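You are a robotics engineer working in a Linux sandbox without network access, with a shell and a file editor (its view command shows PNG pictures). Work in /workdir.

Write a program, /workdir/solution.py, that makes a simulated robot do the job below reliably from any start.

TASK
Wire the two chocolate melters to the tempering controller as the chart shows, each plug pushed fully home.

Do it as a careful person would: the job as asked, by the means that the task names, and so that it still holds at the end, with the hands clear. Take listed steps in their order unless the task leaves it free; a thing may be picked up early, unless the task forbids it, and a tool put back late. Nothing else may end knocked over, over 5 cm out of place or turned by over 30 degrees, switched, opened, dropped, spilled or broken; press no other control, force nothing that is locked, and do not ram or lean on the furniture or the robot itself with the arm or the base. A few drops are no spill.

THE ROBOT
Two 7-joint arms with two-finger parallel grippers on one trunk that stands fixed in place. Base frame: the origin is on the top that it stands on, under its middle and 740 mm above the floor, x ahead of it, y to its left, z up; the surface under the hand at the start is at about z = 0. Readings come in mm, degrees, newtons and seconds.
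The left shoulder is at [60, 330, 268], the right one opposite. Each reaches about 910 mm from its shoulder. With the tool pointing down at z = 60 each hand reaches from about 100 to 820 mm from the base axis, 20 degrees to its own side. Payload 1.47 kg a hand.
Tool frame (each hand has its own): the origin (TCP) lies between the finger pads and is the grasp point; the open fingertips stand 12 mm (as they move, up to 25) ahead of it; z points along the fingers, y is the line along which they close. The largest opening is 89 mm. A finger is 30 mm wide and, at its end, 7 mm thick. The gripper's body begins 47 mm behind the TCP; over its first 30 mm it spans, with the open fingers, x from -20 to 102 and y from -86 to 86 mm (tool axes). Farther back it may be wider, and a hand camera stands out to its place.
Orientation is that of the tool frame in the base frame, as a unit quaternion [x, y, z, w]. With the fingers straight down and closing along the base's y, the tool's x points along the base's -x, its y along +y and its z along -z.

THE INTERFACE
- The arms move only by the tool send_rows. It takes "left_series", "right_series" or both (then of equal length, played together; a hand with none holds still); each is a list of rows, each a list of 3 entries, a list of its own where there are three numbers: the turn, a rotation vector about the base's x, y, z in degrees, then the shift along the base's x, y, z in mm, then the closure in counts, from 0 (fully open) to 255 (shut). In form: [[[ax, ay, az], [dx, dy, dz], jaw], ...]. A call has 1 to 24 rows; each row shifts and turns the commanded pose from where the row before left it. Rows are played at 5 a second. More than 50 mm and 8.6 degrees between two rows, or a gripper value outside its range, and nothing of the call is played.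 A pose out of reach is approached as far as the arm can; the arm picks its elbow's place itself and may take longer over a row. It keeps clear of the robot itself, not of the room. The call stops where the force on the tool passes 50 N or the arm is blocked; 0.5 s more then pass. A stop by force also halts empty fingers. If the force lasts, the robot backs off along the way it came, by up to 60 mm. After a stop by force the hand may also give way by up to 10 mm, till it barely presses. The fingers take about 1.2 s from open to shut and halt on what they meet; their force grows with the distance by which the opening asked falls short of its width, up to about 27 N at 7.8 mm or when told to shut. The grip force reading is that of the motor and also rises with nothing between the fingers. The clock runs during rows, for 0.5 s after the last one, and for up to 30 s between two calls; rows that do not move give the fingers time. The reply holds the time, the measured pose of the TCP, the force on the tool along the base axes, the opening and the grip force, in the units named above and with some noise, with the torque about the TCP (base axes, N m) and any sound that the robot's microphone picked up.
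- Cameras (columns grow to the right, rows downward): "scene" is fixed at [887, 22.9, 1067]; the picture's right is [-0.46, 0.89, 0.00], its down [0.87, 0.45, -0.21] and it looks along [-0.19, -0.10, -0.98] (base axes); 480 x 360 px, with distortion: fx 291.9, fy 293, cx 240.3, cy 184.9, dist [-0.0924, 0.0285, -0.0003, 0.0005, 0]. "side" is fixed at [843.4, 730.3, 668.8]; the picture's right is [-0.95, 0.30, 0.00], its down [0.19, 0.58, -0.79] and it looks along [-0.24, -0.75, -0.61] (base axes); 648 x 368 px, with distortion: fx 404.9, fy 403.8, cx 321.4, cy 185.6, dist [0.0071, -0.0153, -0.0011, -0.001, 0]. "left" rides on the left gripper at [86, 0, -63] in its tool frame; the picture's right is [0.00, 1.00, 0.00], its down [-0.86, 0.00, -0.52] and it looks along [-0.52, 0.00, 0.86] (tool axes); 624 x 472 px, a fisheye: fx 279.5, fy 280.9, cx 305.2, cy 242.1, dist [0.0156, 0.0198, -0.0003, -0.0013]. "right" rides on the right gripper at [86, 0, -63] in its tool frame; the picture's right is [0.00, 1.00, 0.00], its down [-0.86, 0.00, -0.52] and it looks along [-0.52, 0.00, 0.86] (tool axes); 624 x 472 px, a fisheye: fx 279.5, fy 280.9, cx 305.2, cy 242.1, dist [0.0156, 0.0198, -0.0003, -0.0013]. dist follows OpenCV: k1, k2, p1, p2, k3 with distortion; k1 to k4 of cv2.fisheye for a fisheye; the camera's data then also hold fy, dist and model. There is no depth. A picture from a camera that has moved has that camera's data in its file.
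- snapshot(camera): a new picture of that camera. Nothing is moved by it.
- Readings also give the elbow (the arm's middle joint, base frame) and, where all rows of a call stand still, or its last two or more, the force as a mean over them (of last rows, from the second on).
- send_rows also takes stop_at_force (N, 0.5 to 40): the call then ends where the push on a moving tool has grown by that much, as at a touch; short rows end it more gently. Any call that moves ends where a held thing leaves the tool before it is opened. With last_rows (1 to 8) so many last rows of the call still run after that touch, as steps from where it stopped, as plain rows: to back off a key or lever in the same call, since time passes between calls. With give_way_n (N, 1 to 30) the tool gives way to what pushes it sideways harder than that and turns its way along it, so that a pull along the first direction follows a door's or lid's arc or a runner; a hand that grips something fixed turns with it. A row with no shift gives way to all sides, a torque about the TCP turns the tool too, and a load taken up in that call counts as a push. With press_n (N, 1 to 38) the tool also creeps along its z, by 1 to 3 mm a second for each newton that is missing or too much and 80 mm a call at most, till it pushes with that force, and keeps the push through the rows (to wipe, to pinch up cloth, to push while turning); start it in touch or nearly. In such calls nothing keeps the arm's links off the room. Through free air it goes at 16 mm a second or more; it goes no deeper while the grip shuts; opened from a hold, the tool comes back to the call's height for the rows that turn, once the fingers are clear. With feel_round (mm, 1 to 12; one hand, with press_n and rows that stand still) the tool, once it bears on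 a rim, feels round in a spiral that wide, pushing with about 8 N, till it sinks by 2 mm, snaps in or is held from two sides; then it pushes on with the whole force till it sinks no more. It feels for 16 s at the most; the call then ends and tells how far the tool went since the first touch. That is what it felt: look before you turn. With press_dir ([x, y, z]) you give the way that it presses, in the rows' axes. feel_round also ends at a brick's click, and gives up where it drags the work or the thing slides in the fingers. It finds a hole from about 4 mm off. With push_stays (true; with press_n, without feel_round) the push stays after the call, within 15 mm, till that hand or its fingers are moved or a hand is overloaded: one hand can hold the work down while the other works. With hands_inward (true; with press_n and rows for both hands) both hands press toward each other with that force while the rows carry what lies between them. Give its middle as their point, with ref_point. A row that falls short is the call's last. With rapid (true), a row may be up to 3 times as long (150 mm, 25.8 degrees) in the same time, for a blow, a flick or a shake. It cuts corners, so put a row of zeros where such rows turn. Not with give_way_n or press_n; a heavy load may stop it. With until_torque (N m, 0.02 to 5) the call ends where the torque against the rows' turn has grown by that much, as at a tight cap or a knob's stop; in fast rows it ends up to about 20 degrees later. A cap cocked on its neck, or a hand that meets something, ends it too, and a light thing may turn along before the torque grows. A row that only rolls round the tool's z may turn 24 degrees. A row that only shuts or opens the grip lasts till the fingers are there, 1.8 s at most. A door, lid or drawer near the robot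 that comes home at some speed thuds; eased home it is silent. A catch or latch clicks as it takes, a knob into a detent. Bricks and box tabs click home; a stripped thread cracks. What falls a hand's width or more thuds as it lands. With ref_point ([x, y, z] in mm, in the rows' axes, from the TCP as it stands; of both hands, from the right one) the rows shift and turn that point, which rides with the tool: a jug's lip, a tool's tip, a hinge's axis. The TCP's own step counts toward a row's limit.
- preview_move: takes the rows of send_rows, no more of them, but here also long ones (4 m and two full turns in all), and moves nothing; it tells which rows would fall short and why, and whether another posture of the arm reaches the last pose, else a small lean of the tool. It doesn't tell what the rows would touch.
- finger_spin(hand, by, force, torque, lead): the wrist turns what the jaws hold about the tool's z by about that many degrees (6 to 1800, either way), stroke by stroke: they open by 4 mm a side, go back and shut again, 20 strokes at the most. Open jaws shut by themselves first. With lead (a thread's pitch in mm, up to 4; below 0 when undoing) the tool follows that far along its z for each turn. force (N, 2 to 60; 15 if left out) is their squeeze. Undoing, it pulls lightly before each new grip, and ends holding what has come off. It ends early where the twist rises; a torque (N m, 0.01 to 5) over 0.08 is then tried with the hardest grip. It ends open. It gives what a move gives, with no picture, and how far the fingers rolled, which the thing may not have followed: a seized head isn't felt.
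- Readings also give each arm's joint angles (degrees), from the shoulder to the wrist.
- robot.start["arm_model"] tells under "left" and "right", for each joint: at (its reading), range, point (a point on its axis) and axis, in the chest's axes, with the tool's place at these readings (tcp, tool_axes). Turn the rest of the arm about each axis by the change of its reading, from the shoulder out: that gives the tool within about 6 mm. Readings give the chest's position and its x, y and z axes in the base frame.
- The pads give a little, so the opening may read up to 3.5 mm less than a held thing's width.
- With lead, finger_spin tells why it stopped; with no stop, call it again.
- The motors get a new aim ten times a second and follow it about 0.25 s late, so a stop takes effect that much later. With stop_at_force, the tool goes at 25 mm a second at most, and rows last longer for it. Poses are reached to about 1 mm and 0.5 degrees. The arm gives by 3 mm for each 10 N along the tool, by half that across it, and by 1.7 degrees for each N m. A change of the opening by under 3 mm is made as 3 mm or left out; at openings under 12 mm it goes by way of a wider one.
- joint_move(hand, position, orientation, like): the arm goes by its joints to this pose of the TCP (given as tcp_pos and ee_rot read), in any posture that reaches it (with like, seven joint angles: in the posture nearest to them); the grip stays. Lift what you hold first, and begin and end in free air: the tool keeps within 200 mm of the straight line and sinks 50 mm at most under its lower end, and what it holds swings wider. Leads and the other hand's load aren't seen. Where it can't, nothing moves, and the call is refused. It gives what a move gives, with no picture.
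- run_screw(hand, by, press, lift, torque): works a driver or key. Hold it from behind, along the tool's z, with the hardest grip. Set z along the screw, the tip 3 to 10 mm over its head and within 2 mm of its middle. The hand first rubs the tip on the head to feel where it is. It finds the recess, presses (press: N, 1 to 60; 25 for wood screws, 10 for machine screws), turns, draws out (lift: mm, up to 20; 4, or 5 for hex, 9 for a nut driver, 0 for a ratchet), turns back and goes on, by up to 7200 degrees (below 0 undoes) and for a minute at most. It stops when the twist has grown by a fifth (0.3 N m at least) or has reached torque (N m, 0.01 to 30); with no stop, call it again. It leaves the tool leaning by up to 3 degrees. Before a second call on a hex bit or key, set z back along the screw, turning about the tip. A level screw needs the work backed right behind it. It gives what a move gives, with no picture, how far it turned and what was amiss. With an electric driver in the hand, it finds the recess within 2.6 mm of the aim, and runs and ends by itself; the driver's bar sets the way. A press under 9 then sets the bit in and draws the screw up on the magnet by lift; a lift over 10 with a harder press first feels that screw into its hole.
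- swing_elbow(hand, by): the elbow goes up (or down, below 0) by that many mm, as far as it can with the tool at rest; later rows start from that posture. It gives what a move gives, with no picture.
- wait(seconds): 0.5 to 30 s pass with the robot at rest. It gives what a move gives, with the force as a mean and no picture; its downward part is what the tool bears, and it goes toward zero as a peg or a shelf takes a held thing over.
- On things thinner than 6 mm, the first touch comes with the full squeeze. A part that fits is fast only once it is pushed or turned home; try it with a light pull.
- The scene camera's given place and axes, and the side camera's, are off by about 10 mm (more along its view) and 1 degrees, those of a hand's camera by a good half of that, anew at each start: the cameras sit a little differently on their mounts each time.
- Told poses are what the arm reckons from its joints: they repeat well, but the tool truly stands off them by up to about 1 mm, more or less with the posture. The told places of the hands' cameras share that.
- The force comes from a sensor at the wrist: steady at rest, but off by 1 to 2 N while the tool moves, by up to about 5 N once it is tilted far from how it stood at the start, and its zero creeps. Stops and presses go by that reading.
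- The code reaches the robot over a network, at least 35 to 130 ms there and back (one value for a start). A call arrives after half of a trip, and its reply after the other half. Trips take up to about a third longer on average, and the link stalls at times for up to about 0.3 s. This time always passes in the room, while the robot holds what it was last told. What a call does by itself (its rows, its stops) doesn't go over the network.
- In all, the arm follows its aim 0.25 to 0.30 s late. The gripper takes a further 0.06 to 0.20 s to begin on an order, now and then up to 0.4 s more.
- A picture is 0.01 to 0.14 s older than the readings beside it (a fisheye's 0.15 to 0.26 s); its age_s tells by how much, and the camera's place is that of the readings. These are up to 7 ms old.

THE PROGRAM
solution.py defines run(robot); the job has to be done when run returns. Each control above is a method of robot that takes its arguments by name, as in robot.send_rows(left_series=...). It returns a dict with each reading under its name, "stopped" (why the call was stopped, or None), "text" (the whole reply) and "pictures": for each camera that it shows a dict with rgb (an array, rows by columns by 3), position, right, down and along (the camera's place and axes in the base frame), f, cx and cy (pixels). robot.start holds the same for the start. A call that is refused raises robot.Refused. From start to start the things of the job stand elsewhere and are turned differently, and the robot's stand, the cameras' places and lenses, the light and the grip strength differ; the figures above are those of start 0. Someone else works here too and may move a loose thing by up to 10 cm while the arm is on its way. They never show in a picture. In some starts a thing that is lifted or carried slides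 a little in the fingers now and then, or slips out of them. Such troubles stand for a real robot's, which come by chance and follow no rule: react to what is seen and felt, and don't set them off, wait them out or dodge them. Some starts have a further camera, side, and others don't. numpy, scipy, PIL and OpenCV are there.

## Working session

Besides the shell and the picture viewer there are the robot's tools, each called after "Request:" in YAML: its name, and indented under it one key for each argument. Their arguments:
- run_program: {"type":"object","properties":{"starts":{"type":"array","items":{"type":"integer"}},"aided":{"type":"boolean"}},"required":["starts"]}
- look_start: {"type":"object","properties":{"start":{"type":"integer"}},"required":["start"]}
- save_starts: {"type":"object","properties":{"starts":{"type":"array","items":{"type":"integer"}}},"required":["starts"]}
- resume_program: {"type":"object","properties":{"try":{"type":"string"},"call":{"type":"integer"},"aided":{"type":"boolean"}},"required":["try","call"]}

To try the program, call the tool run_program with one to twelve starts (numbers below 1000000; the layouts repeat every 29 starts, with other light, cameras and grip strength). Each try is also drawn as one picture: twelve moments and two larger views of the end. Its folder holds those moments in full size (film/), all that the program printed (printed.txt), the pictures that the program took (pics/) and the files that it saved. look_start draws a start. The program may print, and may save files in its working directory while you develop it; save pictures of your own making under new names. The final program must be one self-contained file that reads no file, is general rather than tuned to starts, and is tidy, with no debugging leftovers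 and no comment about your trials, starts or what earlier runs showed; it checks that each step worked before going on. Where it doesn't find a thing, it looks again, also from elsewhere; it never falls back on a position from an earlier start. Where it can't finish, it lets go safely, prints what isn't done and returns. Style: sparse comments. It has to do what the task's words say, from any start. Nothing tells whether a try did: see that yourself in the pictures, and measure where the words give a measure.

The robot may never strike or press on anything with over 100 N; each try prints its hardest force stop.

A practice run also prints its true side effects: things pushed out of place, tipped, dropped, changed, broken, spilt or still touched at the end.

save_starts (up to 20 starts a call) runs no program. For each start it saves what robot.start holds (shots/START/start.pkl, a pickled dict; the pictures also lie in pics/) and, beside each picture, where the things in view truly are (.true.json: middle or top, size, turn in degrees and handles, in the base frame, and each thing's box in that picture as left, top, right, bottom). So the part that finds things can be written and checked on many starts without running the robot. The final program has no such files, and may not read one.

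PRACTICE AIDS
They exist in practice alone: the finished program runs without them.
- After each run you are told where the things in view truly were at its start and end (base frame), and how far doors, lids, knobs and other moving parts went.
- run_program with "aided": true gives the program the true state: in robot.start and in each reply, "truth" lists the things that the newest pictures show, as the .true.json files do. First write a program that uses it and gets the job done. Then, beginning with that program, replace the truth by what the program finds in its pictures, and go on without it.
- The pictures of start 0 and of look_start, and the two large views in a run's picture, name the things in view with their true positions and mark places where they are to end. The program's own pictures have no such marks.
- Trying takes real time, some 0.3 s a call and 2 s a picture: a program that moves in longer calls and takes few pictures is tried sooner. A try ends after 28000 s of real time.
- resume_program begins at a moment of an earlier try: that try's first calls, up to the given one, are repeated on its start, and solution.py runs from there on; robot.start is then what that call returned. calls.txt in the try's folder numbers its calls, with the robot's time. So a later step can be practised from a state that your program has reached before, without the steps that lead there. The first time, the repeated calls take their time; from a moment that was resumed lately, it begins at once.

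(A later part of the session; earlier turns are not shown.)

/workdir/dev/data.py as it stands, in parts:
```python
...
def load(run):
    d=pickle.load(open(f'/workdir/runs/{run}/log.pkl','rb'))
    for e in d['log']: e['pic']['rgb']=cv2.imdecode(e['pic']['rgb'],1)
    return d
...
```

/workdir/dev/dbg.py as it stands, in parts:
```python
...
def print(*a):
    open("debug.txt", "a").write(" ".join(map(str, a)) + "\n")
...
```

Request:
run_program:
  starts: [1027,1028,1029,1030,1032,1033,1034,1035,1036,1037,1038,1042]
  aided: true

```text
start 1027: the program ran to its end; ended at 1040 s after 545 calls; force stops 1, the hardest at 50 N; side effects: none; picture: runs/022_start1027/film.png
truly, at the start (base frame, mm): red heater lead middle [703.0, -93.0, 3.0]; red plug middle [648.0, -216.0, 8.0], turned 122.0 degrees; red plug middle [562.0, -94.0, 8.0], turned 119.0 degrees; yellow probe lead middle [831.0, 181.0, -3.0]; yellow plug middle [724.0, 93.0, 6.0], turned 98.0 degrees; yellow plug middle [706.0, 239.0, 6.0], turned 97.0 degrees; red heater lead middle [765.0, -198.0, 4.0]; red plug middle [672.0, -299.0, 8.0], turned 105.0 degrees; red plug middle [634.0, -154.0, 7.0], turned 103.0 degrees; yellow probe lead middle [734.0, 45.0, 2.0]; yellow plug middle [596.0, 8.0, 6.0], turned 80.0 degrees; yellow plug middle [645.0, 149.0, 6.0], turned 71.0 degrees; brown melter middle [432.0, -266.0, 65.0], turned 95.0 degrees; wiring chart middle [242.0, -63.0, 190.0], turned 90.0 degrees; cream melter middle [457.0, 209.0, 65.0], turned 82.0 degrees; tempering controller middle [413.0, -29.0, 52.0], turned 93.0 degrees
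truly, at the end (base frame, mm): red heater lead middle [612.0, -7.0, 30.0]; red plug middle [541.0, 131.0, 44.0], turned 80.0 degrees; red plug middle [496.0, -52.0, 44.0], turned -89.0 degrees; yellow probe lead middle [632.0, 106.0, 25.0]; yellow plug middle [490.0, 52.0, 45.0], turned 92.0 degrees; yellow plug middle [546.0, 184.0, 45.0], turned 83.0 degrees; red heater lead middle [622.0, -153.0, 20.0]; red plug middle [525.0, -246.0, 44.0], turned 95.0 degrees; red plug middle [498.0, -103.0, 44.0], turned 94.0 degrees; yellow probe lead middle [611.0, -67.0, 32.0]; yellow plug middle [519.0, -194.0, 45.0], turned 95.0 degrees; yellow plug middle [491.0, 0.0, 45.0], turned 93.0 degrees; cream melter middle [457.0, 209.0, 65.0], turned 82.0 degrees; brown melter middle [432.0, -266.0, 65.0], turned 95.0 degrees; tempering controller middle [410.0, -29.0, 52.0], turned 92.0 degrees; wiring chart middle [242.0, -63.0, 190.0], turned 90.0 degrees
END home 8 tries 11 failed 1 real 1983

start 1028: the program ran to its end; ended at 1034 s after 531 calls; force stops 0; side effects: none; picture: runs/022_start1028/film.png
truly, at the start (base frame, mm): red heater lead middle [784.0, -39.0, 4.0]; red plug middle [666.0, -114.0, 8.0], turned 90.0 degrees; red plug middle [672.0, 37.0, 7.0], turned 90.0 degrees; yellow probe lead middle [740.0, 309.0, 2.0]; yellow plug middle [618.0, 243.0, 6.0], turned 86.0 degrees; yellow plug middle [628.0, 392.0, 6.0], turned 86.0 degrees; red heater lead middle [713.0, -228.0, 3.0]; red plug middle [623.0, -331.0, 8.0], turned 106.0 degrees; red plug middle [582.0, -187.0, 8.0], turned 106.0 degrees; yellow probe lead middle [765.0, 94.0, 2.0]; yellow plug middle [673.0, -11.0, 6.0], turned 103.0 degrees; yellow plug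 middle [632.0, 134.0, 6.0], turned 106.0 degrees; wiring chart middle [249.0, -33.0, 190.0], turned 90.0 degrees; cream melter middle [459.0, 206.0, 65.0], turned 91.0 degrees; brown melter middle [432.0, -267.0, 65.0], turned 93.0 degrees; tempering controller middle [459.0, -36.0, 52.0], turned 90.0 degrees
truly, at the end (base frame, mm): red heater lead middle [655.0, 35.0, 20.0]; red plug middle [541.0, -64.0, 44.0], turned 90.0 degrees; red plug middle [555.0, 141.0, 44.0], turned 89.0 degrees; yellow probe lead middle [659.0, 113.0, 21.0]; yellow plug middle [540.0, 40.0, 45.0], turned 89.0 degrees; yellow plug middle [551.0, 194.0, 45.0], turned 91.0 degrees; red heater lead middle [646.0, -184.0, 20.0]; red plug middle [525.0, -250.0, 44.0], turned 93.0 degrees; red plug middle [540.0, -116.0, 45.0], turned 90.0 degrees; yellow probe lead middle [641.0, -96.0, 24.0]; yellow plug middle [520.0, -198.0, 45.0], turned 93.0 degrees; yellow plug middle [539.0, -12.0, 45.0], turned 89.0 degrees; cream melter middle [459.0, 205.0, 65.0], turned 91.0 degrees; brown melter middle [432.0, -267.0, 65.0], turned 93.0 degrees; tempering controller middle [457.0, -37.0, 52.0], turned 89.0 degrees
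END home 8 tries 10 failed 1 real 1924

start 1029: the program ran to its end; ended at 1083 s after 588 calls; force stops 0; side effects: none; picture: runs/022_start1029/film.png
truly, at the start (base frame, mm): red heater lead middle [743.0, 77.0, 6.0]; red plug middle [650.0, -17.0, 8.0], turned 106.0 degrees; red plug middle [609.0, 127.0, 8.0], turned 106.0 degrees; yellow probe lead middle [819.0, 152.0, -1.0]; yellow plug middle [681.0, 159.0, 6.0], turned 55.0 degrees; yellow plug middle [768.0, 282.0, 6.0], turned 55.0 degrees; red heater lead middle [699.0, -349.0, 3.0]; red plug middle [568.0, -390.0, 8.0], turned 74.0 degrees; red plug middle [609.0, -246.0, 8.0], turned 74.0 degrees; yellow probe lead middle [732.0, 108.0, 2.0]; yellow plug middle [599.0, 69.0, 6.0], turned 74.0 degrees; yellow plug middle [640.0, 213.0, 6.0], turned 74.0 degrees; brown melter middle [455.0, -211.0, 65.0], turned 88.0 degrees; cream melter middle [442.0, 256.0, 65.0], turned 96.0 degrees; wiring chart middle [256.0, -28.0, 190.0], turned 92.0 degrees; tempering controller middle [431.0, 18.0, 52.0], turned 93.0 degrees
truly, at the end (base frame, mm): red heater lead middle [633.0, 85.0, 21.0]; red plug middle [513.0, -7.0, 44.0], turned 92.0 degrees; red plug middle [541.0, 197.0, 44.0], turned 95.0 degrees; yellow probe lead middle [630.0, 149.0, 20.0]; yellow plug middle [509.0, 96.0, 45.0], turned 91.0 degrees; yellow plug middle [535.0, 249.0, 45.0], turned 94.0 degrees; red heater lead middle [642.0, -125.0, 20.0]; red plug middle [548.0, -204.0, 44.0], turned 86.0 degrees; red plug middle [514.0, -60.0, 45.0], turned 92.0 degrees; yellow probe lead middle [628.0, -21.0, 21.0]; yellow plug middle [549.0, -151.0, 45.0], turned 88.0 degrees; yellow plug middle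 [510.0, 44.0, 45.0], turned 92.0 degrees; brown melter middle [453.0, -211.0, 65.0], turned 87.0 degrees; cream melter middle [441.0, 254.0, 65.0], turned 94.0 degrees; tempering controller middle [428.0, 17.0, 52.0], turned 91.0 degrees; wiring chart middle [256.0, -28.0, 190.0], turned 92.0 degrees
END home 8 tries 13 failed 2 real 2054

start 1030: the program ran to its end; ended at 1058 s after 558 calls; force stops 1, the hardest at 50 N; side effects: none; picture: runs/022_start1030/film.png
truly, at the start (base frame, mm): red heater lead middle [749.0, 37.0, 4.0]; red plug middle [685.0, -84.0, 8.0], turned 119.0 degrees; red plug middle [612.0, 46.0, 7.0], turned 119.0 degrees; yellow probe lead middle [704.0, 419.0, 2.0]; yellow plug middle [611.0, 314.0, 6.0], turned 106.0 degrees; yellow plug middle [570.0, 458.0, 6.0], turned 106.0 degrees; red heater lead middle [775.0, -208.0, 3.0]; red plug middle [669.0, -296.0, 8.0], turned 97.0 degrees; red plug middle [652.0, -147.0, 8.0], turned 97.0 degrees; yellow probe lead middle [718.0, 57.0, 2.0]; yellow plug middle [600.0, -15.0, 6.0], turned 89.0 degrees; yellow plug middle [602.0, 135.0, 6.0], turned 89.0 degrees; wiring chart middle [237.0, 50.0, 190.0], turned 87.0 degrees; brown melter middle [444.0, -162.0, 65.0], turned 95.0 degrees; cream melter middle [438.0, 310.0, 65.0], turned 88.0 degrees; tempering controller middle [455.0, 69.0, 52.0], turned 92.0 degrees
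truly, at the end (base frame, mm): red heater lead middle [641.0, 144.0, 20.0]; red plug middle [539.0, 44.0, 45.0], turned 91.0 degrees; red plug middle [525.0, 240.0, 45.0], turned 88.0 degrees; yellow probe lead middle [644.0, 219.0, 21.0]; yellow plug middle [534.0, 148.0, 45.0], turned 91.0 degrees; yellow plug middle [525.0, 292.0, 45.0], turned 89.0 degrees; red heater lead middle [651.0, -71.0, 21.0]; red plug middle [535.0, -143.0, 45.0], turned 95.0 degrees; red plug middle [541.0, -8.0, 45.0], turned 92.0 degrees; yellow probe lead middle [643.0, 5.0, 20.0]; yellow plug middle [528.0, -91.0, 45.0], turned 95.0 degrees; yellow plug middle [535.0, 96.0, 45.0], turned 91.0 degrees; brown melter middle [442.0, -163.0, 65.0], turned 95.0 degrees; cream melter middle [433.0, 307.0, 65.0], turned 89.0 degrees; tempering controller middle [454.0, 68.0, 52.0], turned 91.0 degrees
END home 8 tries 9 failed 0 real 1903

start 1032: the program ran to its end; ended at 1945 s after 908 calls; force stops 1, the hardest at 50 N; side effects: none; picture: runs/022_start1032/film.png
truly, at the start (base frame, mm): red heater lead middle [769.0, -43.0, 4.0]; red plug middle [681.0, -148.0, 8.0], turned 109.0 degrees; red plug middle [637.0, -6.0, 8.0], turned 107.0 degrees; yellow probe lead middle [816.0, 279.0, 3.0]; yellow plug middle [751.0, 156.0, 6.0], turned 120.0 degrees; yellow plug middle [677.0, 287.0, 6.0], turned 120.0 degrees; red heater lead middle [730.0, -182.0, 3.0]; red plug middle [609.0, -249.0, 8.0], turned 86.0 degrees; red plug middle [622.0, -99.0, 8.0], turned 87.0 degrees; yellow probe lead middle [766.0, 139.0, 2.0]; yellow plug middle [657.0, 53.0, 6.0], turned 96.0 degrees; yellow plug middle [642.0, 202.0, 6.0], turned 96.0 degrees; wiring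 chart middle [289.0, 32.0, 190.0], turned 94.0 degrees; cream melter middle [506.0, 270.0, 65.0], turned 81.0 degrees; tempering controller middle [481.0, 32.0, 52.0], turned 94.0 degrees; brown melter middle [478.0, -203.0, 65.0], turned 94.0 degrees
truly, at the end (base frame, mm): red heater lead middle [679.0, 76.0, 18.0]; red plug middle [564.0, 8.0, 44.0], turned 92.0 degrees; red plug middle [588.0, 191.0, 45.0], turned 81.0 degrees; yellow probe lead middle [674.0, 134.0, 23.0]; yellow plug middle [557.0, 112.0, 45.0], turned 94.0 degrees; yellow plug middle [594.0, 243.0, 45.0], turned 81.0 degrees; red heater lead middle [681.0, -107.0, 20.0]; red plug middle [571.0, -184.0, 44.0], turned 94.0 degrees; red plug middle [566.0, -44.0, 44.0], turned 92.0 degrees; yellow probe lead middle [670.0, -24.0, 21.0]; yellow plug middle [565.0, -133.0, 45.0], turned 94.0 degrees; yellow plug middle [559.0, 60.0, 45.0], turned 92.0 degrees; cream melter middle [505.0, 269.0, 65.0], turned 81.0 degrees; brown melter middle [478.0, -203.0, 65.0], turned 94.0 degrees; tempering controller middle [478.0, 31.0, 52.0], turned 92.0 degrees
END home 8 tries 24 failed 2 real 4111

start 1033: the program ran to its end; ended at 1382 s after 733 calls; force stops 0; side effects: none; picture: runs/022_start1033/film.png
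truly, at the start (base frame, mm): red heater lead middle [725.0, -114.0, 3.0]; red plug middle [634.0, -217.0, 8.0], turned 105.0 degrees; red plug middle [594.0, -72.0, 8.0], turned 105.0 degrees; yellow probe lead middle [802.0, 197.0, 2.0]; yellow plug middle [704.0, 99.0, 6.0], turned 103.0 degrees; yellow plug middle [671.0, 244.0, 6.0], turned 103.0 degrees; red heater lead middle [654.0, -456.0, 3.0]; red plug middle [516.0, -454.0, 8.0], turned 56.0 degrees; red plug middle [600.0, -330.0, 8.0], turned 56.0 degrees; yellow probe lead middle [765.0, 93.0, 2.0]; yellow plug middle [658.0, 4.0, 6.0], turned 97.0 degrees; yellow plug middle [639.0, 153.0, 6.0], turned 97.0 degrees; wiring chart middle [229.0, 88.0, 190.0], turned 88.0 degrees; cream melter middle [434.0, 202.0, 65.0], turned 87.0 degrees; brown melter middle [430.0, -264.0, 65.0], turned 87.0 degrees; tempering controller middle [456.0, -31.0, 52.0], turned 86.0 degrees
truly, at the end (base frame, mm): red heater lead middle [630.0, 12.0, 23.0]; red plug middle [535.0, -67.0, 46.0], turned 85.0 degrees; red plug middle [523.0, 131.0, 45.0], turned 86.0 degrees; yellow probe lead middle [647.0, 112.0, 19.0]; yellow plug middle [542.0, 37.0, 45.0], turned 85.0 degrees; yellow plug middle [524.0, 183.0, 45.0], turned 86.0 degrees; red heater lead middle [640.0, -195.0, 22.0]; red plug middle [524.0, -258.0, 45.0], turned 86.0 degrees; red plug middle [531.0, -119.0, 44.0], turned 85.0 degrees; yellow probe lead middle [628.0, -85.0, 19.0]; yellow plug middle [525.0, -206.0, 45.0], turned 87.0 degrees; yellow plug middle [537.0, -15.0, 45.0], turned 85.0 degrees; brown melter middle [429.0, -265.0, 65.0], turned 87.0 degrees; cream melter middle [433.0, 201.0, 65.0], turned 86.0 degrees; tempering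 controller middle [453.0, -34.0, 52.0], turned 85.0 degrees
END home 8 tries 16 failed 3 real 2644

start 1034: the program ran to its end; ended at 1036 s after 548 calls; force stops 0; side effects: none; picture: runs/022_start1034/film.png
truly, at the start (base frame, mm): red heater lead middle [765.0, -79.0, 4.0]; red plug middle [653.0, -160.0, 8.0], turned 93.0 degrees; red plug middle [647.0, -10.0, 8.0], turned 92.0 degrees; yellow probe lead middle [683.0, 245.0, 2.0]; yellow plug middle [580.0, 151.0, 6.0], turned 100.0 degrees; yellow plug middle [555.0, 299.0, 6.0], turned 100.0 degrees; red heater lead middle [763.0, -278.0, 3.0]; red plug middle [716.0, -406.0, 8.0], turned 127.0 degrees; red plug middle [626.0, -286.0, 8.0], turned 127.0 degrees; yellow probe lead middle [690.0, -35.0, 2.0]; yellow plug middle [555.0, -68.0, 6.0], turned 71.0 degrees; yellow plug middle [603.0, 74.0, 6.0], turned 71.0 degrees; brown melter middle [423.0, -317.0, 65.0], turned 90.0 degrees; wiring chart middle [232.0, -65.0, 190.0], turned 93.0 degrees; tempering controller middle [427.0, -80.0, 52.0], turned 89.0 degrees; cream melter middle [428.0, 159.0, 65.0], turned 88.0 degrees
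truly, at the end (base frame, mm): red heater lead middle [618.0, -24.0, 20.0]; red plug middle [503.0, -114.0, 45.0], turned 87.0 degrees; red plug middle [518.0, 90.0, 44.0], turned 86.0 degrees; yellow probe lead middle [626.0, 56.0, 20.0]; yellow plug middle [507.0, -10.0, 45.0], turned 87.0 degrees; yellow plug middle [518.0, 143.0, 45.0], turned 87.0 degrees; red heater lead middle [620.0, -236.0, 20.0]; red plug middle [515.0, -309.0, 45.0], turned 89.0 degrees; red plug middle [500.0, -165.0, 44.0], turned 87.0 degrees; yellow probe lead middle [620.0, -157.0, 22.0]; yellow plug middle [513.0, -257.0, 45.0], turned 89.0 degrees; yellow plug middle [504.0, -62.0, 45.0], turned 87.0 degrees; cream melter middle [427.0, 159.0, 65.0], turned 87.0 degrees; brown melter middle [420.0, -319.0, 65.0], turned 89.0 degrees; tempering controller middle [420.0, -83.0, 52.0], turned 87.0 degrees
END home 8 tries 11 failed 2 real 1934

start 1035: the program ran to its end; ended at 1107 s after 597 calls; force stops 0; side effects: none; picture: runs/022_start1035/film.png
truly, at the start (base frame, mm): red heater lead middle [785.0, -133.0, 3.0]; red plug middle [669.0, -207.0, 8.0], turned 90.0 degrees; red plug middle [670.0, -57.0, 8.0], turned 90.0 degrees; yellow probe lead middle [831.0, 330.0, 2.0]; yellow plug middle [784.0, 199.0, 6.0], turned 128.0 degrees; yellow plug middle [692.0, 317.0, 6.0], turned 128.0 degrees; red heater lead middle [763.0, -343.0, 3.0]; red plug middle [649.0, -420.0, 8.0], turned 91.0 degrees; red plug middle [646.0, -270.0, 8.0], turned 91.0 degrees; yellow probe lead middle [813.0, 34.0, 2.0]; yellow plug middle [683.0, -17.0, 6.0], turned 79.0 degrees; yellow plug middle [712.0, 130.0, 6.0], turned 79.0 degrees; wiring chart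 middle [174.0, 5.0, 190.0], turned 127.0 degrees; cream melter middle [485.0, 204.0, 65.0], turned 88.0 degrees; brown melter middle [504.0, -252.0, 65.0], turned 73.0 degrees; tempering controller middle [485.0, -21.0, 52.0], turned 91.0 degrees
truly, at the end (base frame, mm): red heater lead middle [679.0, 30.0, 18.0]; red plug middle [567.0, -44.0, 44.0], turned 91.0 degrees; red plug middle [575.0, 133.0, 44.0], turned 86.0 degrees; yellow probe lead middle [683.0, 115.0, 21.0]; yellow plug middle [562.0, 60.0, 45.0], turned 91.0 degrees; yellow plug middle [575.0, 185.0, 45.0], turned 87.0 degrees; red heater lead middle [690.0, -187.0, 21.0]; red plug middle [597.0, -270.0, 45.0], turned 73.0 degrees; red plug middle [568.0, -96.0, 45.0], turned 91.0 degrees; yellow probe lead middle [688.0, -105.0, 21.0]; yellow plug middle [610.0, -219.0, 45.0], turned 72.0 degrees; yellow plug middle [563.0, 8.0, 45.0], turned 91.0 degrees; brown melter middle [502.0, -252.0, 65.0], turned 72.0 degrees; cream melter middle [484.0, 203.0, 65.0], turned 87.0 degrees; tempering controller middle [482.0, -20.0, 52.0], turned 91.0 degrees
END home 8 tries 13 failed 2 real 2009

start 1036: the program ran to its end; ended at 1005 s after 529 calls; force stops 0; side effects: none; picture: runs/022_start1036/film.png
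truly, at the start (base frame, mm): red heater lead middle [764.0, -135.0, 3.0]; red plug middle [679.0, -243.0, 8.0], turned 109.0 degrees; red plug middle [631.0, -101.0, 8.0], turned 109.0 degrees; yellow probe lead middle [807.0, 212.0, 3.0]; yellow plug middle [674.0, 171.0, 6.0], turned 73.0 degrees; yellow plug middle [714.0, 316.0, 6.0], turned 73.0 degrees; red heater lead middle [842.0, -403.0, 3.0]; red plug middle [709.0, -435.0, 8.0], turned 70.0 degrees; red plug middle [759.0, -294.0, 8.0], turned 70.0 degrees; yellow probe lead middle [756.0, 96.0, 2.0]; yellow plug middle [703.0, -32.0, 6.0], turned 125.0 degrees; yellow plug middle [617.0, 90.0, 6.0], turned 125.0 degrees; wiring chart middle [280.0, 2.0, 190.0], turned 90.0 degrees; cream melter middle [470.0, 160.0, 65.0], turned 90.0 degrees; tempering controller middle [483.0, -72.0, 52.0], turned 85.0 degrees
truly, at the end (base frame, mm): red heater lead middle [668.0, -13.0, 20.0]; red plug middle [562.0, -106.0, 44.0], turned 86.0 degrees; red plug middle [559.0, 92.0, 45.0], turned 87.0 degrees; yellow probe lead middle [678.0, 65.0, 21.0]; yellow plug middle [569.0, -3.0, 45.0], turned 85.0 degrees; yellow plug middle [558.0, 144.0, 45.0], turned 88.0 degrees; red heater lead middle [692.0, -217.0, 22.0]; red plug middle [604.0, -295.0, 44.0], turned 89.0 degrees; red plug middle [557.0, -158.0, 45.0], turned 85.0 degrees; yellow probe lead middle [690.0, -134.0, 18.0]; yellow plug middle [601.0, -243.0, 45.0], turned 89.0 degrees; yellow plug middle [564.0, -55.0, 45.0], turned 85.0 degrees; brown melter middle [508.0, -306.0, 65.0], turned 89.0 degrees; cream melter middle [467.0, 159.0, 65.0], turned 88.0 degrees; tempering controller middle [480.0, -73.0, 52.0], turned 85.0 degrees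; wiring chart middle [280.0, 2.0, 190.0], turned 90.0 degrees
END home 8 tries 11 failed 1 real 1822

start 1037: the program ran to its end; ended at 1071 s after 546 calls; force stops 0; side effects: none; picture: runs/022_start1037/film.png
truly, at the start (base frame, mm): red heater lead middle [719.0, -77.0, 3.0]; red plug middle [586.0, -109.0, 8.0], turned 70.0 degrees; red plug middle [636.0, 32.0, 8.0], turned 70.0 degrees; yellow probe lead middle [806.0, 410.0, 1.0]; yellow plug middle [721.0, 301.0, 6.0], turned 110.0 degrees; yellow plug middle [670.0, 440.0, 6.0], turned 110.0 degrees; red heater lead middle [612.0, -357.0, 3.0]; red plug middle [475.0, -366.0, 8.0], turned 61.0 degrees; red plug middle [549.0, -236.0, 8.0], turned 61.0 degrees; yellow probe lead middle [732.0, 218.0, 2.0]; yellow plug middle [654.0, 105.0, 6.0], turned 114.0 degrees; yellow plug middle [593.0, 241.0, 6.0], turned 114.0 degrees; cream melter middle [448.0, 334.0, 65.0], turned 77.0 degrees; wiring chart middle [232.0, 18.0, 190.0], turned 92.0 degrees; tempering controller middle [448.0, 91.0, 52.0], turned 84.0 degrees; brown melter middle [419.0, -155.0, 65.0], turned 90.0 degrees
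truly, at the end (base frame, mm): red heater lead middle [629.0, 132.0, 20.0]; red plug middle [521.0, 50.0, 44.0], turned 81.0 degrees; red plug middle [521.0, 246.0, 45.0], turned 75.0 degrees; yellow probe lead middle [647.0, 206.0, 21.0]; yellow plug middle [535.0, 153.0, 45.0], turned 81.0 degrees; yellow plug middle [534.0, 297.0, 45.0], turned 76.0 degrees; red heater lead middle [625.0, -76.0, 21.0]; red plug middle [510.0, -141.0, 45.0], turned 91.0 degrees; red plug middle [513.0, -2.0, 45.0], turned 81.0 degrees; yellow probe lead middle [628.0, 5.0, 20.0]; yellow plug middle [507.0, -89.0, 45.0], turned 91.0 degrees; yellow plug middle [527.0, 101.0, 45.0], turned 81.0 degrees; cream melter middle [446.0, 332.0, 65.0], turned 75.0 degrees; brown melter middle [416.0, -154.0, 65.0], turned 91.0 degrees; tempering controller middle [442.0, 89.0, 52.0], turned 81.0 degrees
END home 8 tries 11 failed 1 real 1960

start 1038: the program ran to its end; ended at 1058 s after 573 calls; force stops 0; side effects: none; picture: runs/022_start1038/film.png
truly, at the start (base frame, mm): red heater lead middle [730.0, -171.0, 3.0]; red plug middle [604.0, -227.0, 8.0], turned 81.0 degrees; red plug middle [629.0, -80.0, 8.0], turned 82.0 degrees; yellow probe lead middle [792.0, 288.0, 2.0]; yellow plug middle [673.0, 217.0, 6.0], turned 88.0 degrees; yellow plug middle [677.0, 365.0, 6.0], turned 88.0 degrees; red heater lead middle [772.0, -189.0, 4.0]; red plug middle [666.0, -280.0, 8.0], turned 97.0 degrees; red plug middle [651.0, -132.0, 7.0], turned 100.0 degrees; yellow probe lead middle [746.0, 80.0, 2.0]; yellow plug middle [635.0, -4.0, 6.0], turned 94.0 degrees; yellow plug middle [624.0, 145.0, 6.0], turned 94.0 degrees; wiring chart middle [245.0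, 67.0, 190.0], turned 91.0 degrees; brown melter middle [447.0, -259.0, 65.0], turned 86.0 degrees; cream melter middle [449.0, 207.0, 65.0], turned 88.0 degrees; tempering controller middle [447.0, -25.0, 52.0], turned 88.0 degrees
truly, at the end (base frame, mm): red heater lead middle [633.0, 18.0, 20.0]; red plug middle [526.0, -59.0, 44.0], turned 85.0 degrees; red plug middle [540.0, 138.0, 45.0], turned 86.0 degrees; yellow probe lead middle [650.0, 108.0, 20.0]; yellow plug middle [531.0, 45.0, 45.0], turned 86.0 degrees; yellow plug middle [540.0, 190.0, 45.0], turned 88.0 degrees; red heater lead middle [644.0, -184.0, 20.0]; red plug middle [540.0, -252.0, 45.0], turned 86.0 degrees; red plug middle [523.0, -111.0, 44.0], turned 87.0 degrees; yellow probe lead middle [635.0, -76.0, 22.0]; yellow plug middle [541.0, -200.0, 45.0], turned 86.0 degrees; yellow plug middle [528.0, -7.0, 45.0], turned 86.0 degrees; cream melter middle [449.0, 206.0, 65.0], turned 87.0 degrees; brown melter middle [445.0, -258.0, 65.0], turned 86.0 degrees; tempering controller middle [444.0, -27.0, 52.0], turned 86.0 degrees; wiring chart middle [245.0, 67.0, 190.0], turned 91.0 degrees
END home 8 tries 12 failed 1 real 1926

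start 1042: the program ran to its end; ended at 1165 s after 605 calls; force stops 0; side effects: none; picture: runs/022_start1042/film.png
truly, at the start (base frame, mm): red heater lead middle [738.0, -164.0, 3.0]; red plug middle [612.0, -224.0, 8.0], turned 81.0 degrees; red plug middle [636.0, -76.0, 8.0], turned 81.0 degrees; yellow probe lead middle [753.0, 217.0, 4.0]; yellow plug middle [616.0, 198.0, 6.0], turned 67.0 degrees; yellow plug middle [677.0, 333.0, 6.0], turned 66.0 degrees; red heater lead middle [774.0, -374.0, 3.0]; red plug middle [637.0, -370.0, 8.0], turned 55.0 degrees; red plug middle [723.0, -247.0, 8.0], turned 55.0 degrees; yellow probe lead middle [729.0, 105.0, 2.0]; yellow plug middle [643.0, -4.0, 6.0], turned 109.0 degrees; yellow plug middle [594.0, 138.0, 6.0], turned 109.0 degrees; wiring chart middle [234.0, -8.0, 190.0], turned 91.0 degrees; brown melter middle [420.0, -260.0, 65.0], turned 90.0 degrees; tempering controller middle [439.0, -27.0, 52.0], turned 89.0 degrees; cream melter middle [461.0, 200.0, 65.0], turned 91.0 degrees
truly, at the end (base frame, mm): red heater lead middle [646.0, 36.0, 20.0]; red plug middle [521.0, -57.0, 44.0], turned 88.0 degrees; red plug middle [553.0, 133.0, 45.0], turned 90.0 degrees; yellow probe lead middle [651.0, 107.0, 21.0]; yellow plug middle [521.0, 47.0, 45.0], turned 88.0 degrees; yellow plug middle [552.0, 186.0, 45.0], turned 90.0 degrees; red heater lead middle [629.0, -179.0, 21.0]; red plug middle [514.0, -246.0, 45.0], turned 89.0 degrees; red plug middle [518.0, -109.0, 45.0], turned 88.0 degrees; yellow probe lead middle [613.0, -66.0, 20.0]; yellow plug middle [511.0, -194.0, 45.0], turned 91.0 degrees; yellow plug middle [519.0, -5.0, 45.0], turned 88.0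 degrees; cream melter middle [459.0, 198.0, 65.0], turned 89.0 degrees; brown melter middle [419.0, -259.0, 65.0], turned 91.0 degrees; tempering controller middle [436.0, -28.0, 52.0], turned 88.0 degrees
END home 8 tries 12 failed 2 real 2084
```

```bash
cd /workdir; rm -rf src_v4; cp -r src src_v4; cat > dev/verify.py <<'EOF'
# verify.py RUN...  (aided: last truth)   or   verify.py - < pasted "truly, at the end" lines
import sys,re,pickle,numpy as np
SO={'tempering controller':(70,(-78,-26,26,78),'c'),'brown melter':(80,(12,64),'d'),'cream melter':(80,(-64,-12),'w')}
def check(tag,things):
    out=[]
    for n,c,y in things:
        if n.endswith('plug'):
            best=None
            for m,b,by in things:
                if m in SO:
                    a=np.radians(by-90); d=np.array(c[:2])-b[:2]; u=d@[np.cos(a),np.sin(a)]-SO[m][0]; v=d@[-np.sin(a),np.cos(a)]
                    for k,s in enumerate(SO[m][1]):
                        e=np.hypot(u-13,v-s)
                        if best is None or e<best[0]: best=e,SO[m][2]+str(k),u-(14.5 if 'red' in n else 12.5),v-s,c[2]-45
            out.append('%s%s(%.1f,%.0f,%.0f)'%('!!' if abs(best[2])>1.6 or best[0]>5 or abs(best[4])>2 else '',*best[1:]))
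    print(tag,' '.join(a+'-'+b for a,b in zip(out[::2],out[1::2])),len(out))
if sys.argv[1]=='-':
    for l in sys.stdin:
        if 'middle' in l: check(l.split()[0],[(m[1].strip(),eval(m[2]),float(m[3] or 0)) for m in re.finditer(r'([a-z ]+) middle (\[.*?\])(?:, turned (\S+))?',l)])
else:
    for r in sys.argv[1:]:
        log=pickle.load(open(r+'/log.pkl','rb'))['log']; Ts=[e['truth'] for e in log[-2:]]
        Ts=[t['things'] if isinstance(t,dict) else t for t in Ts]; T=max(Ts,key=len)
        check(r[-4:],[(t['name'],t['centre'],t.get('yaw',0)) for t in T if 'centre' in t])
EOF
python3 dev/verify.py runs/021_* runs/022_*; for d in runs/022_*; do echo "#### $d $(grep -c 'pushed True' $d/debug.txt) $(grep '^chart' $d/debug.txt | sed "s/[a-z ']//g")"; grep -E "socket [0-9]:|!!|caught|DRAG|boot" $d/debug.txt | cut -c1-200; done
```

```text
1015 c1(-0.5,1,-1)-w0(-0.4,-0,0) c3(-1.5,0,0)-w1(-0.3,-0,0) d0(0.1,0,-1)-c0(-0.5,0,0) d1(0.3,0,0)-c2(0.5,0,0) 8
1018 c1(0.2,-0,-1)-w0(-0.4,-0,-1) c3(-0.3,-0,0)-w1(-0.3,-0,0) d0(0.7,1,0)-c0(0.5,-1,0) d1(-0.7,0,0)-c2(1.0,-0,0) 8
1020 c1(0.5,-1,0)-w0(0.4,1,0) c3(0.5,-1,0)-w1(-0.0,2,0) d0(0.6,0,0)-c0(-0.0,-1,0) d1(-0.3,0,0)-c2(0.1,-0,0) 8
1022 c1(0.0,-1,-1)-w0(0.8,0,0) c3(-0.2,-1,0)-w1(-0.1,1,0) d0(0.5,-1,-1)-c0(0.1,-1,0) d1(0.2,-0,0)-c2(-0.1,-1,0) 8
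1023 c1(0.5,-0,-1)-w0(1.0,-0,0) c3(-0.2,-0,0)-w1(0.2,1,0) d0(-0.0,1,0)-c0(0.3,-0,-1) d1(0.4,0,0)-c2(0.6,-0,0) 8
1025 c1(0.9,-1,0)-w0(0.8,0,0) c3(-0.4,-0,0)-w1(-0.2,1,0) d0(0.7,1,0)-c0(0.6,0,0) d1(-0.3,1,0)-c2(-0.7,0,0) 8
1039 c1(-0.4,1,0)-w0(-0.8,-1,0) c3(-0.3,1,0)-w1(-1.0,-0,0) d0(0.8,1,-1)-c0(0.1,0,0) d1(0.2,1,0)-c2(-0.8,1,0) 8
1041 c1(0.6,-1,-1)-w0(-0.2,-1,0) c3(1.2,-1,0)-w1(-0.7,-0,0) d0(-0.0,-0,0)-c0(-1.2,-1,0) d1(-0.2,-0,0)-c2(1.4,-1,0) 8
1027 w0(-0.5,-2,-1)-c1(0.6,0,-1) c3(0.3,0,0)-w1(-0.9,-0,0) d0(-0.1,-0,-1)-c0(0.9,1,-1) d1(0.4,0,0)-c2(-0.5,0,0) 8
1028 c1(-0.0,0,-1)-w0(0.4,-2,-1) c3(-0.9,0,0)-w1(-0.7,-1,0) d0(-0.7,0,-1)-c0(-0.1,0,0) d1(-1.0,0,0)-c2(-0.9,0,0) 8
1029 c1(0.1,1,-1)-w0(1.3,0,-1) c3(-0.1,-0,0)-w1(0.9,0,0) d0(0.0,-0,-1)-c0(0.1,-0,0) d1(0.2,1,0)-c2(-0.0,-0,0) 8
1030 c1(0.1,1,0)-w0(-1.3,-1,0) c3(-1.1,1,0)-w1(-0.3,-1,0) d0(-0.1,-0,0)-c0(1.2,0,0) d1(-0.6,0,0)-c2(-1.0,1,0) 8
1032 c1(0.6,0,-1)-w0(-0.3,-0,0) c3(-0.7,0,0)-w1(-0.5,0,0) d0(-0.4,0,-1)-c0(0.8,-0,-1) d1(-0.8,-0,0)-c2(-0.5,0,0) 8
1033 c1(0.1,0,1)-w0(0.2,0,0) c3(-0.0,0,0)-w1(-0.5,0,0) d0(0.0,-0,0)-c0(0.6,0,-1) d1(0.3,-0,0)-c2(-0.5,0,0) 8
1034 c1(0.0,-1,0)-w0(-0.0,-0,-1) c3(0.6,-1,0)-w1(-0.8,1,0) d0(0.3,-0,0)-c0(-0.3,0,-1) d1(-0.6,-0,0)-c2(0.3,-1,0) 8
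1035 c1(0.1,1,-1)-w0(0.0,-1,-1) c3(-1.1,1,0)-w1(-0.7,-1,0) d0(1.4,0,0)-c0(0.2,1,0) d1(0.0,1,0)-c2(-1.0,1,0) 8
1036 c1(0.1,0,-1)-w0(-0.2,0,0) c3(0.1,-1,0)-w1(-1.0,0,0) d0(1.3,1,-1)-c0(-0.4,0,0) d1(-0.6,1,0)-c2(-0.4,-1,0) 8
1037 c1(-0.4,-0,-1)-w0(0.2,0,0) c3(-0.7,-0,0)-w1(1.6,1,0) d0(-0.3,-1,0)-c0(-0.1,-1,0) d1(-0.4,-1,0)-c2(-0.4,-1,0) 8
1038 c1(-0.5,-0,-1)-w0(-0.1,1,0) c3(-0.7,-0,0)-w1(-0.8,1,0) d0(-0.1,1,0)-c0(0.2,-0,-1) d1(-0.8,1,0)-c2(-0.1,-0,0) 8
1042 c1(1.5,-0,-1)-w0(0.6,1,0) c3(-0.2,-0,0)-w1(0.7,2,0) d0(0.7,-1,0)-c0(0.3,-0,0) d1(0.6,-1,0)-c2(-0.4,-0,0) 8
#### runs/022_start1027 8 [243.-62.-0.][((,0),(,0)),((,0),(,1)),((,1),(,2)),((,1),(,3))]0.13
  !! send_rows right 435.1 stopped in row 10 (right hand): the force on the tool passed its limit at 50 N (the readings are from after the stop); the commanded pose is now the measured one []
  grip left 56.0 30 180 0.0 gap 29 meets 32 [594.  10.  11.] DRAG [121. -70.   0.] cpu 110
#### runs/022_start1028 8 [250.-31.-0.][((,0),(,0)),((,0),(,1)),((,1),(,2)),((,1),(,3))]0.09
  grip left 92.0 3 180 0.0 gap 22 meets 0 [616. 150. -53.] DRAG [-50. -87.   0.] cpu 111
#### runs/022_start1029 8 [255.-26.1.6][((,0),(,0)),((,0),(,1)),((,1),(,2)),((,1),(,3))]0.10
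  grip left 146.0 3 180 0.0 gap 15 meets 0 [547.  34.  35.] DRAG [ 50. -87.   0.] cpu 69
  grip left 164.0 30 180 0.0 gap 15 meets 1 [550.  29.  29.] DRAG [ 50. -87.   0.] cpu 78
#### runs/022_start1030 8 [236.51.-3.2][((,0),(,0)),((,0),(,1)),((,1),(,2)),((,1),(,3))]0.14
  !! send_rows right 908.9 stopped in row 10 (right hand): the force on the tool passed its limit at 50 N (the readings are from after the stop); the commanded pose is now the measured one []
#### runs/022_start1032 8 [288.33.3.2][((,0),(,0)),((,0),(,1)),((,1),(,2)),((,1),(,3))]0.10
  grip left 14 3 0 0.0 gap 57 meets 31 [630. 209. -36.] DRAG [   0. -100.    0.] cpu 73
  caught [641.6 101.7 116.2] [-0.2  0.3 -0.5]
  !! send_rows right 825.1 stopped in row 11 (right hand): the force on the tool passed its limit at 50 N (the readings are from after the stop); the commanded pose is now the measured one []
  !! joint_move left 1111.5 None ['heard: thud']
  grip left 74.0 3 0 0.0 gap 63 meets 1 [597.  81.  75.] DRAG [61. 35.  0.] cpu 400
#### runs/022_start1033 8 [229.89.-2.8][((,0),(,0)),((,0),(,1)),((,1),(,2)),((,1),(,3))]0.16
  grip right 56.0 3 0 0.0 gap 73 meets 0 [531. -71. -18.] DRAG [61. 35.  0.] cpu 203
  grip right 74.0 3 0 0.0 gap 74 meets 0 [532. -49. -29.] DRAG [61. 35.  0.] cpu 236
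  grip right 56.0 3 0 0.0 gap 73 meets 0 [541. -22. -37.] DRAG [ 20. -35.   0.] cpu 247
#### runs/022_start1034 8 [231.-64.2.8][((,0),(,0)),((,0),(,1)),((,1),(,2)),((,1),(,3))]0.11
  grip left 92.0 3 0 0.0 gap 26 meets 49 [589.  87. -32.] DRAG [ -70. -121.    0.] cpu 89
  grip left 56.0 3 0 0.0 gap 33 meets 0 [583.  68. -62.] DRAG [  0. -70.   0.] cpu 103
#### runs/022_start1035 8 [173.6.36.8][((,0),(,0)),((,0),(,1)),((,1),(,2)),((,1),(,3))]0.26
  grip right 74.0 18 180 0.0 gap 41 meets 0 [671. -15. -10.] DRAG [ 50. -87.   0.] cpu 38
  grip left -3 3 0 0.0 gap 36 meets 14 [710. 136. -59.] DRAG [-50. -87.   0.] cpu 66
#### runs/022_start1036 8 [280.4.-0.][((,0),(,0)),((,0),(,1)),((,1),(,2)),((,1),(,3))]0.17
  grip right 74.0 3 0 0.0 gap 21 meets 0 [ 656. -252.   70.] DRAG [  0. 100.   0.] cpu 57
#### runs/022_start1037 8 [231.19.1.6][((,0),(,0)),((,0),(,1)),((,1),(,2)),((,1),(,3))]0.15
  grip right 74.0 3 180 0.0 gap 19 meets 0 [ 558. -107.   56.] DRAG [ 0. 70.  0.] cpu 105
#### runs/022_start1038 8 [244.69.1.2][((,0),(,0)),((,0),(,1)),((,1),(,2)),((,1),(,3))]0.09
controller, socket 1: the fingers closed to 19.2 mm, not on the plug alone
#### runs/022_start1042 8 [235.-6.0.8][((,0),(,0)),((,0),(,1)),((,1),(,2)),((,1),(,3))]0.19
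white melter, socket 1: the right hand did not get to [609.  82.  91.]: stopped in row 16 (right hand): the force on the tool changed by as much as was asked; the commanded pose now lies on the row's 
  grip left 92.0 3 180 0.0 gap 83 meets 0 [601.  17.  30.] DRAG [  0. 100.   0.] cpu 108
```

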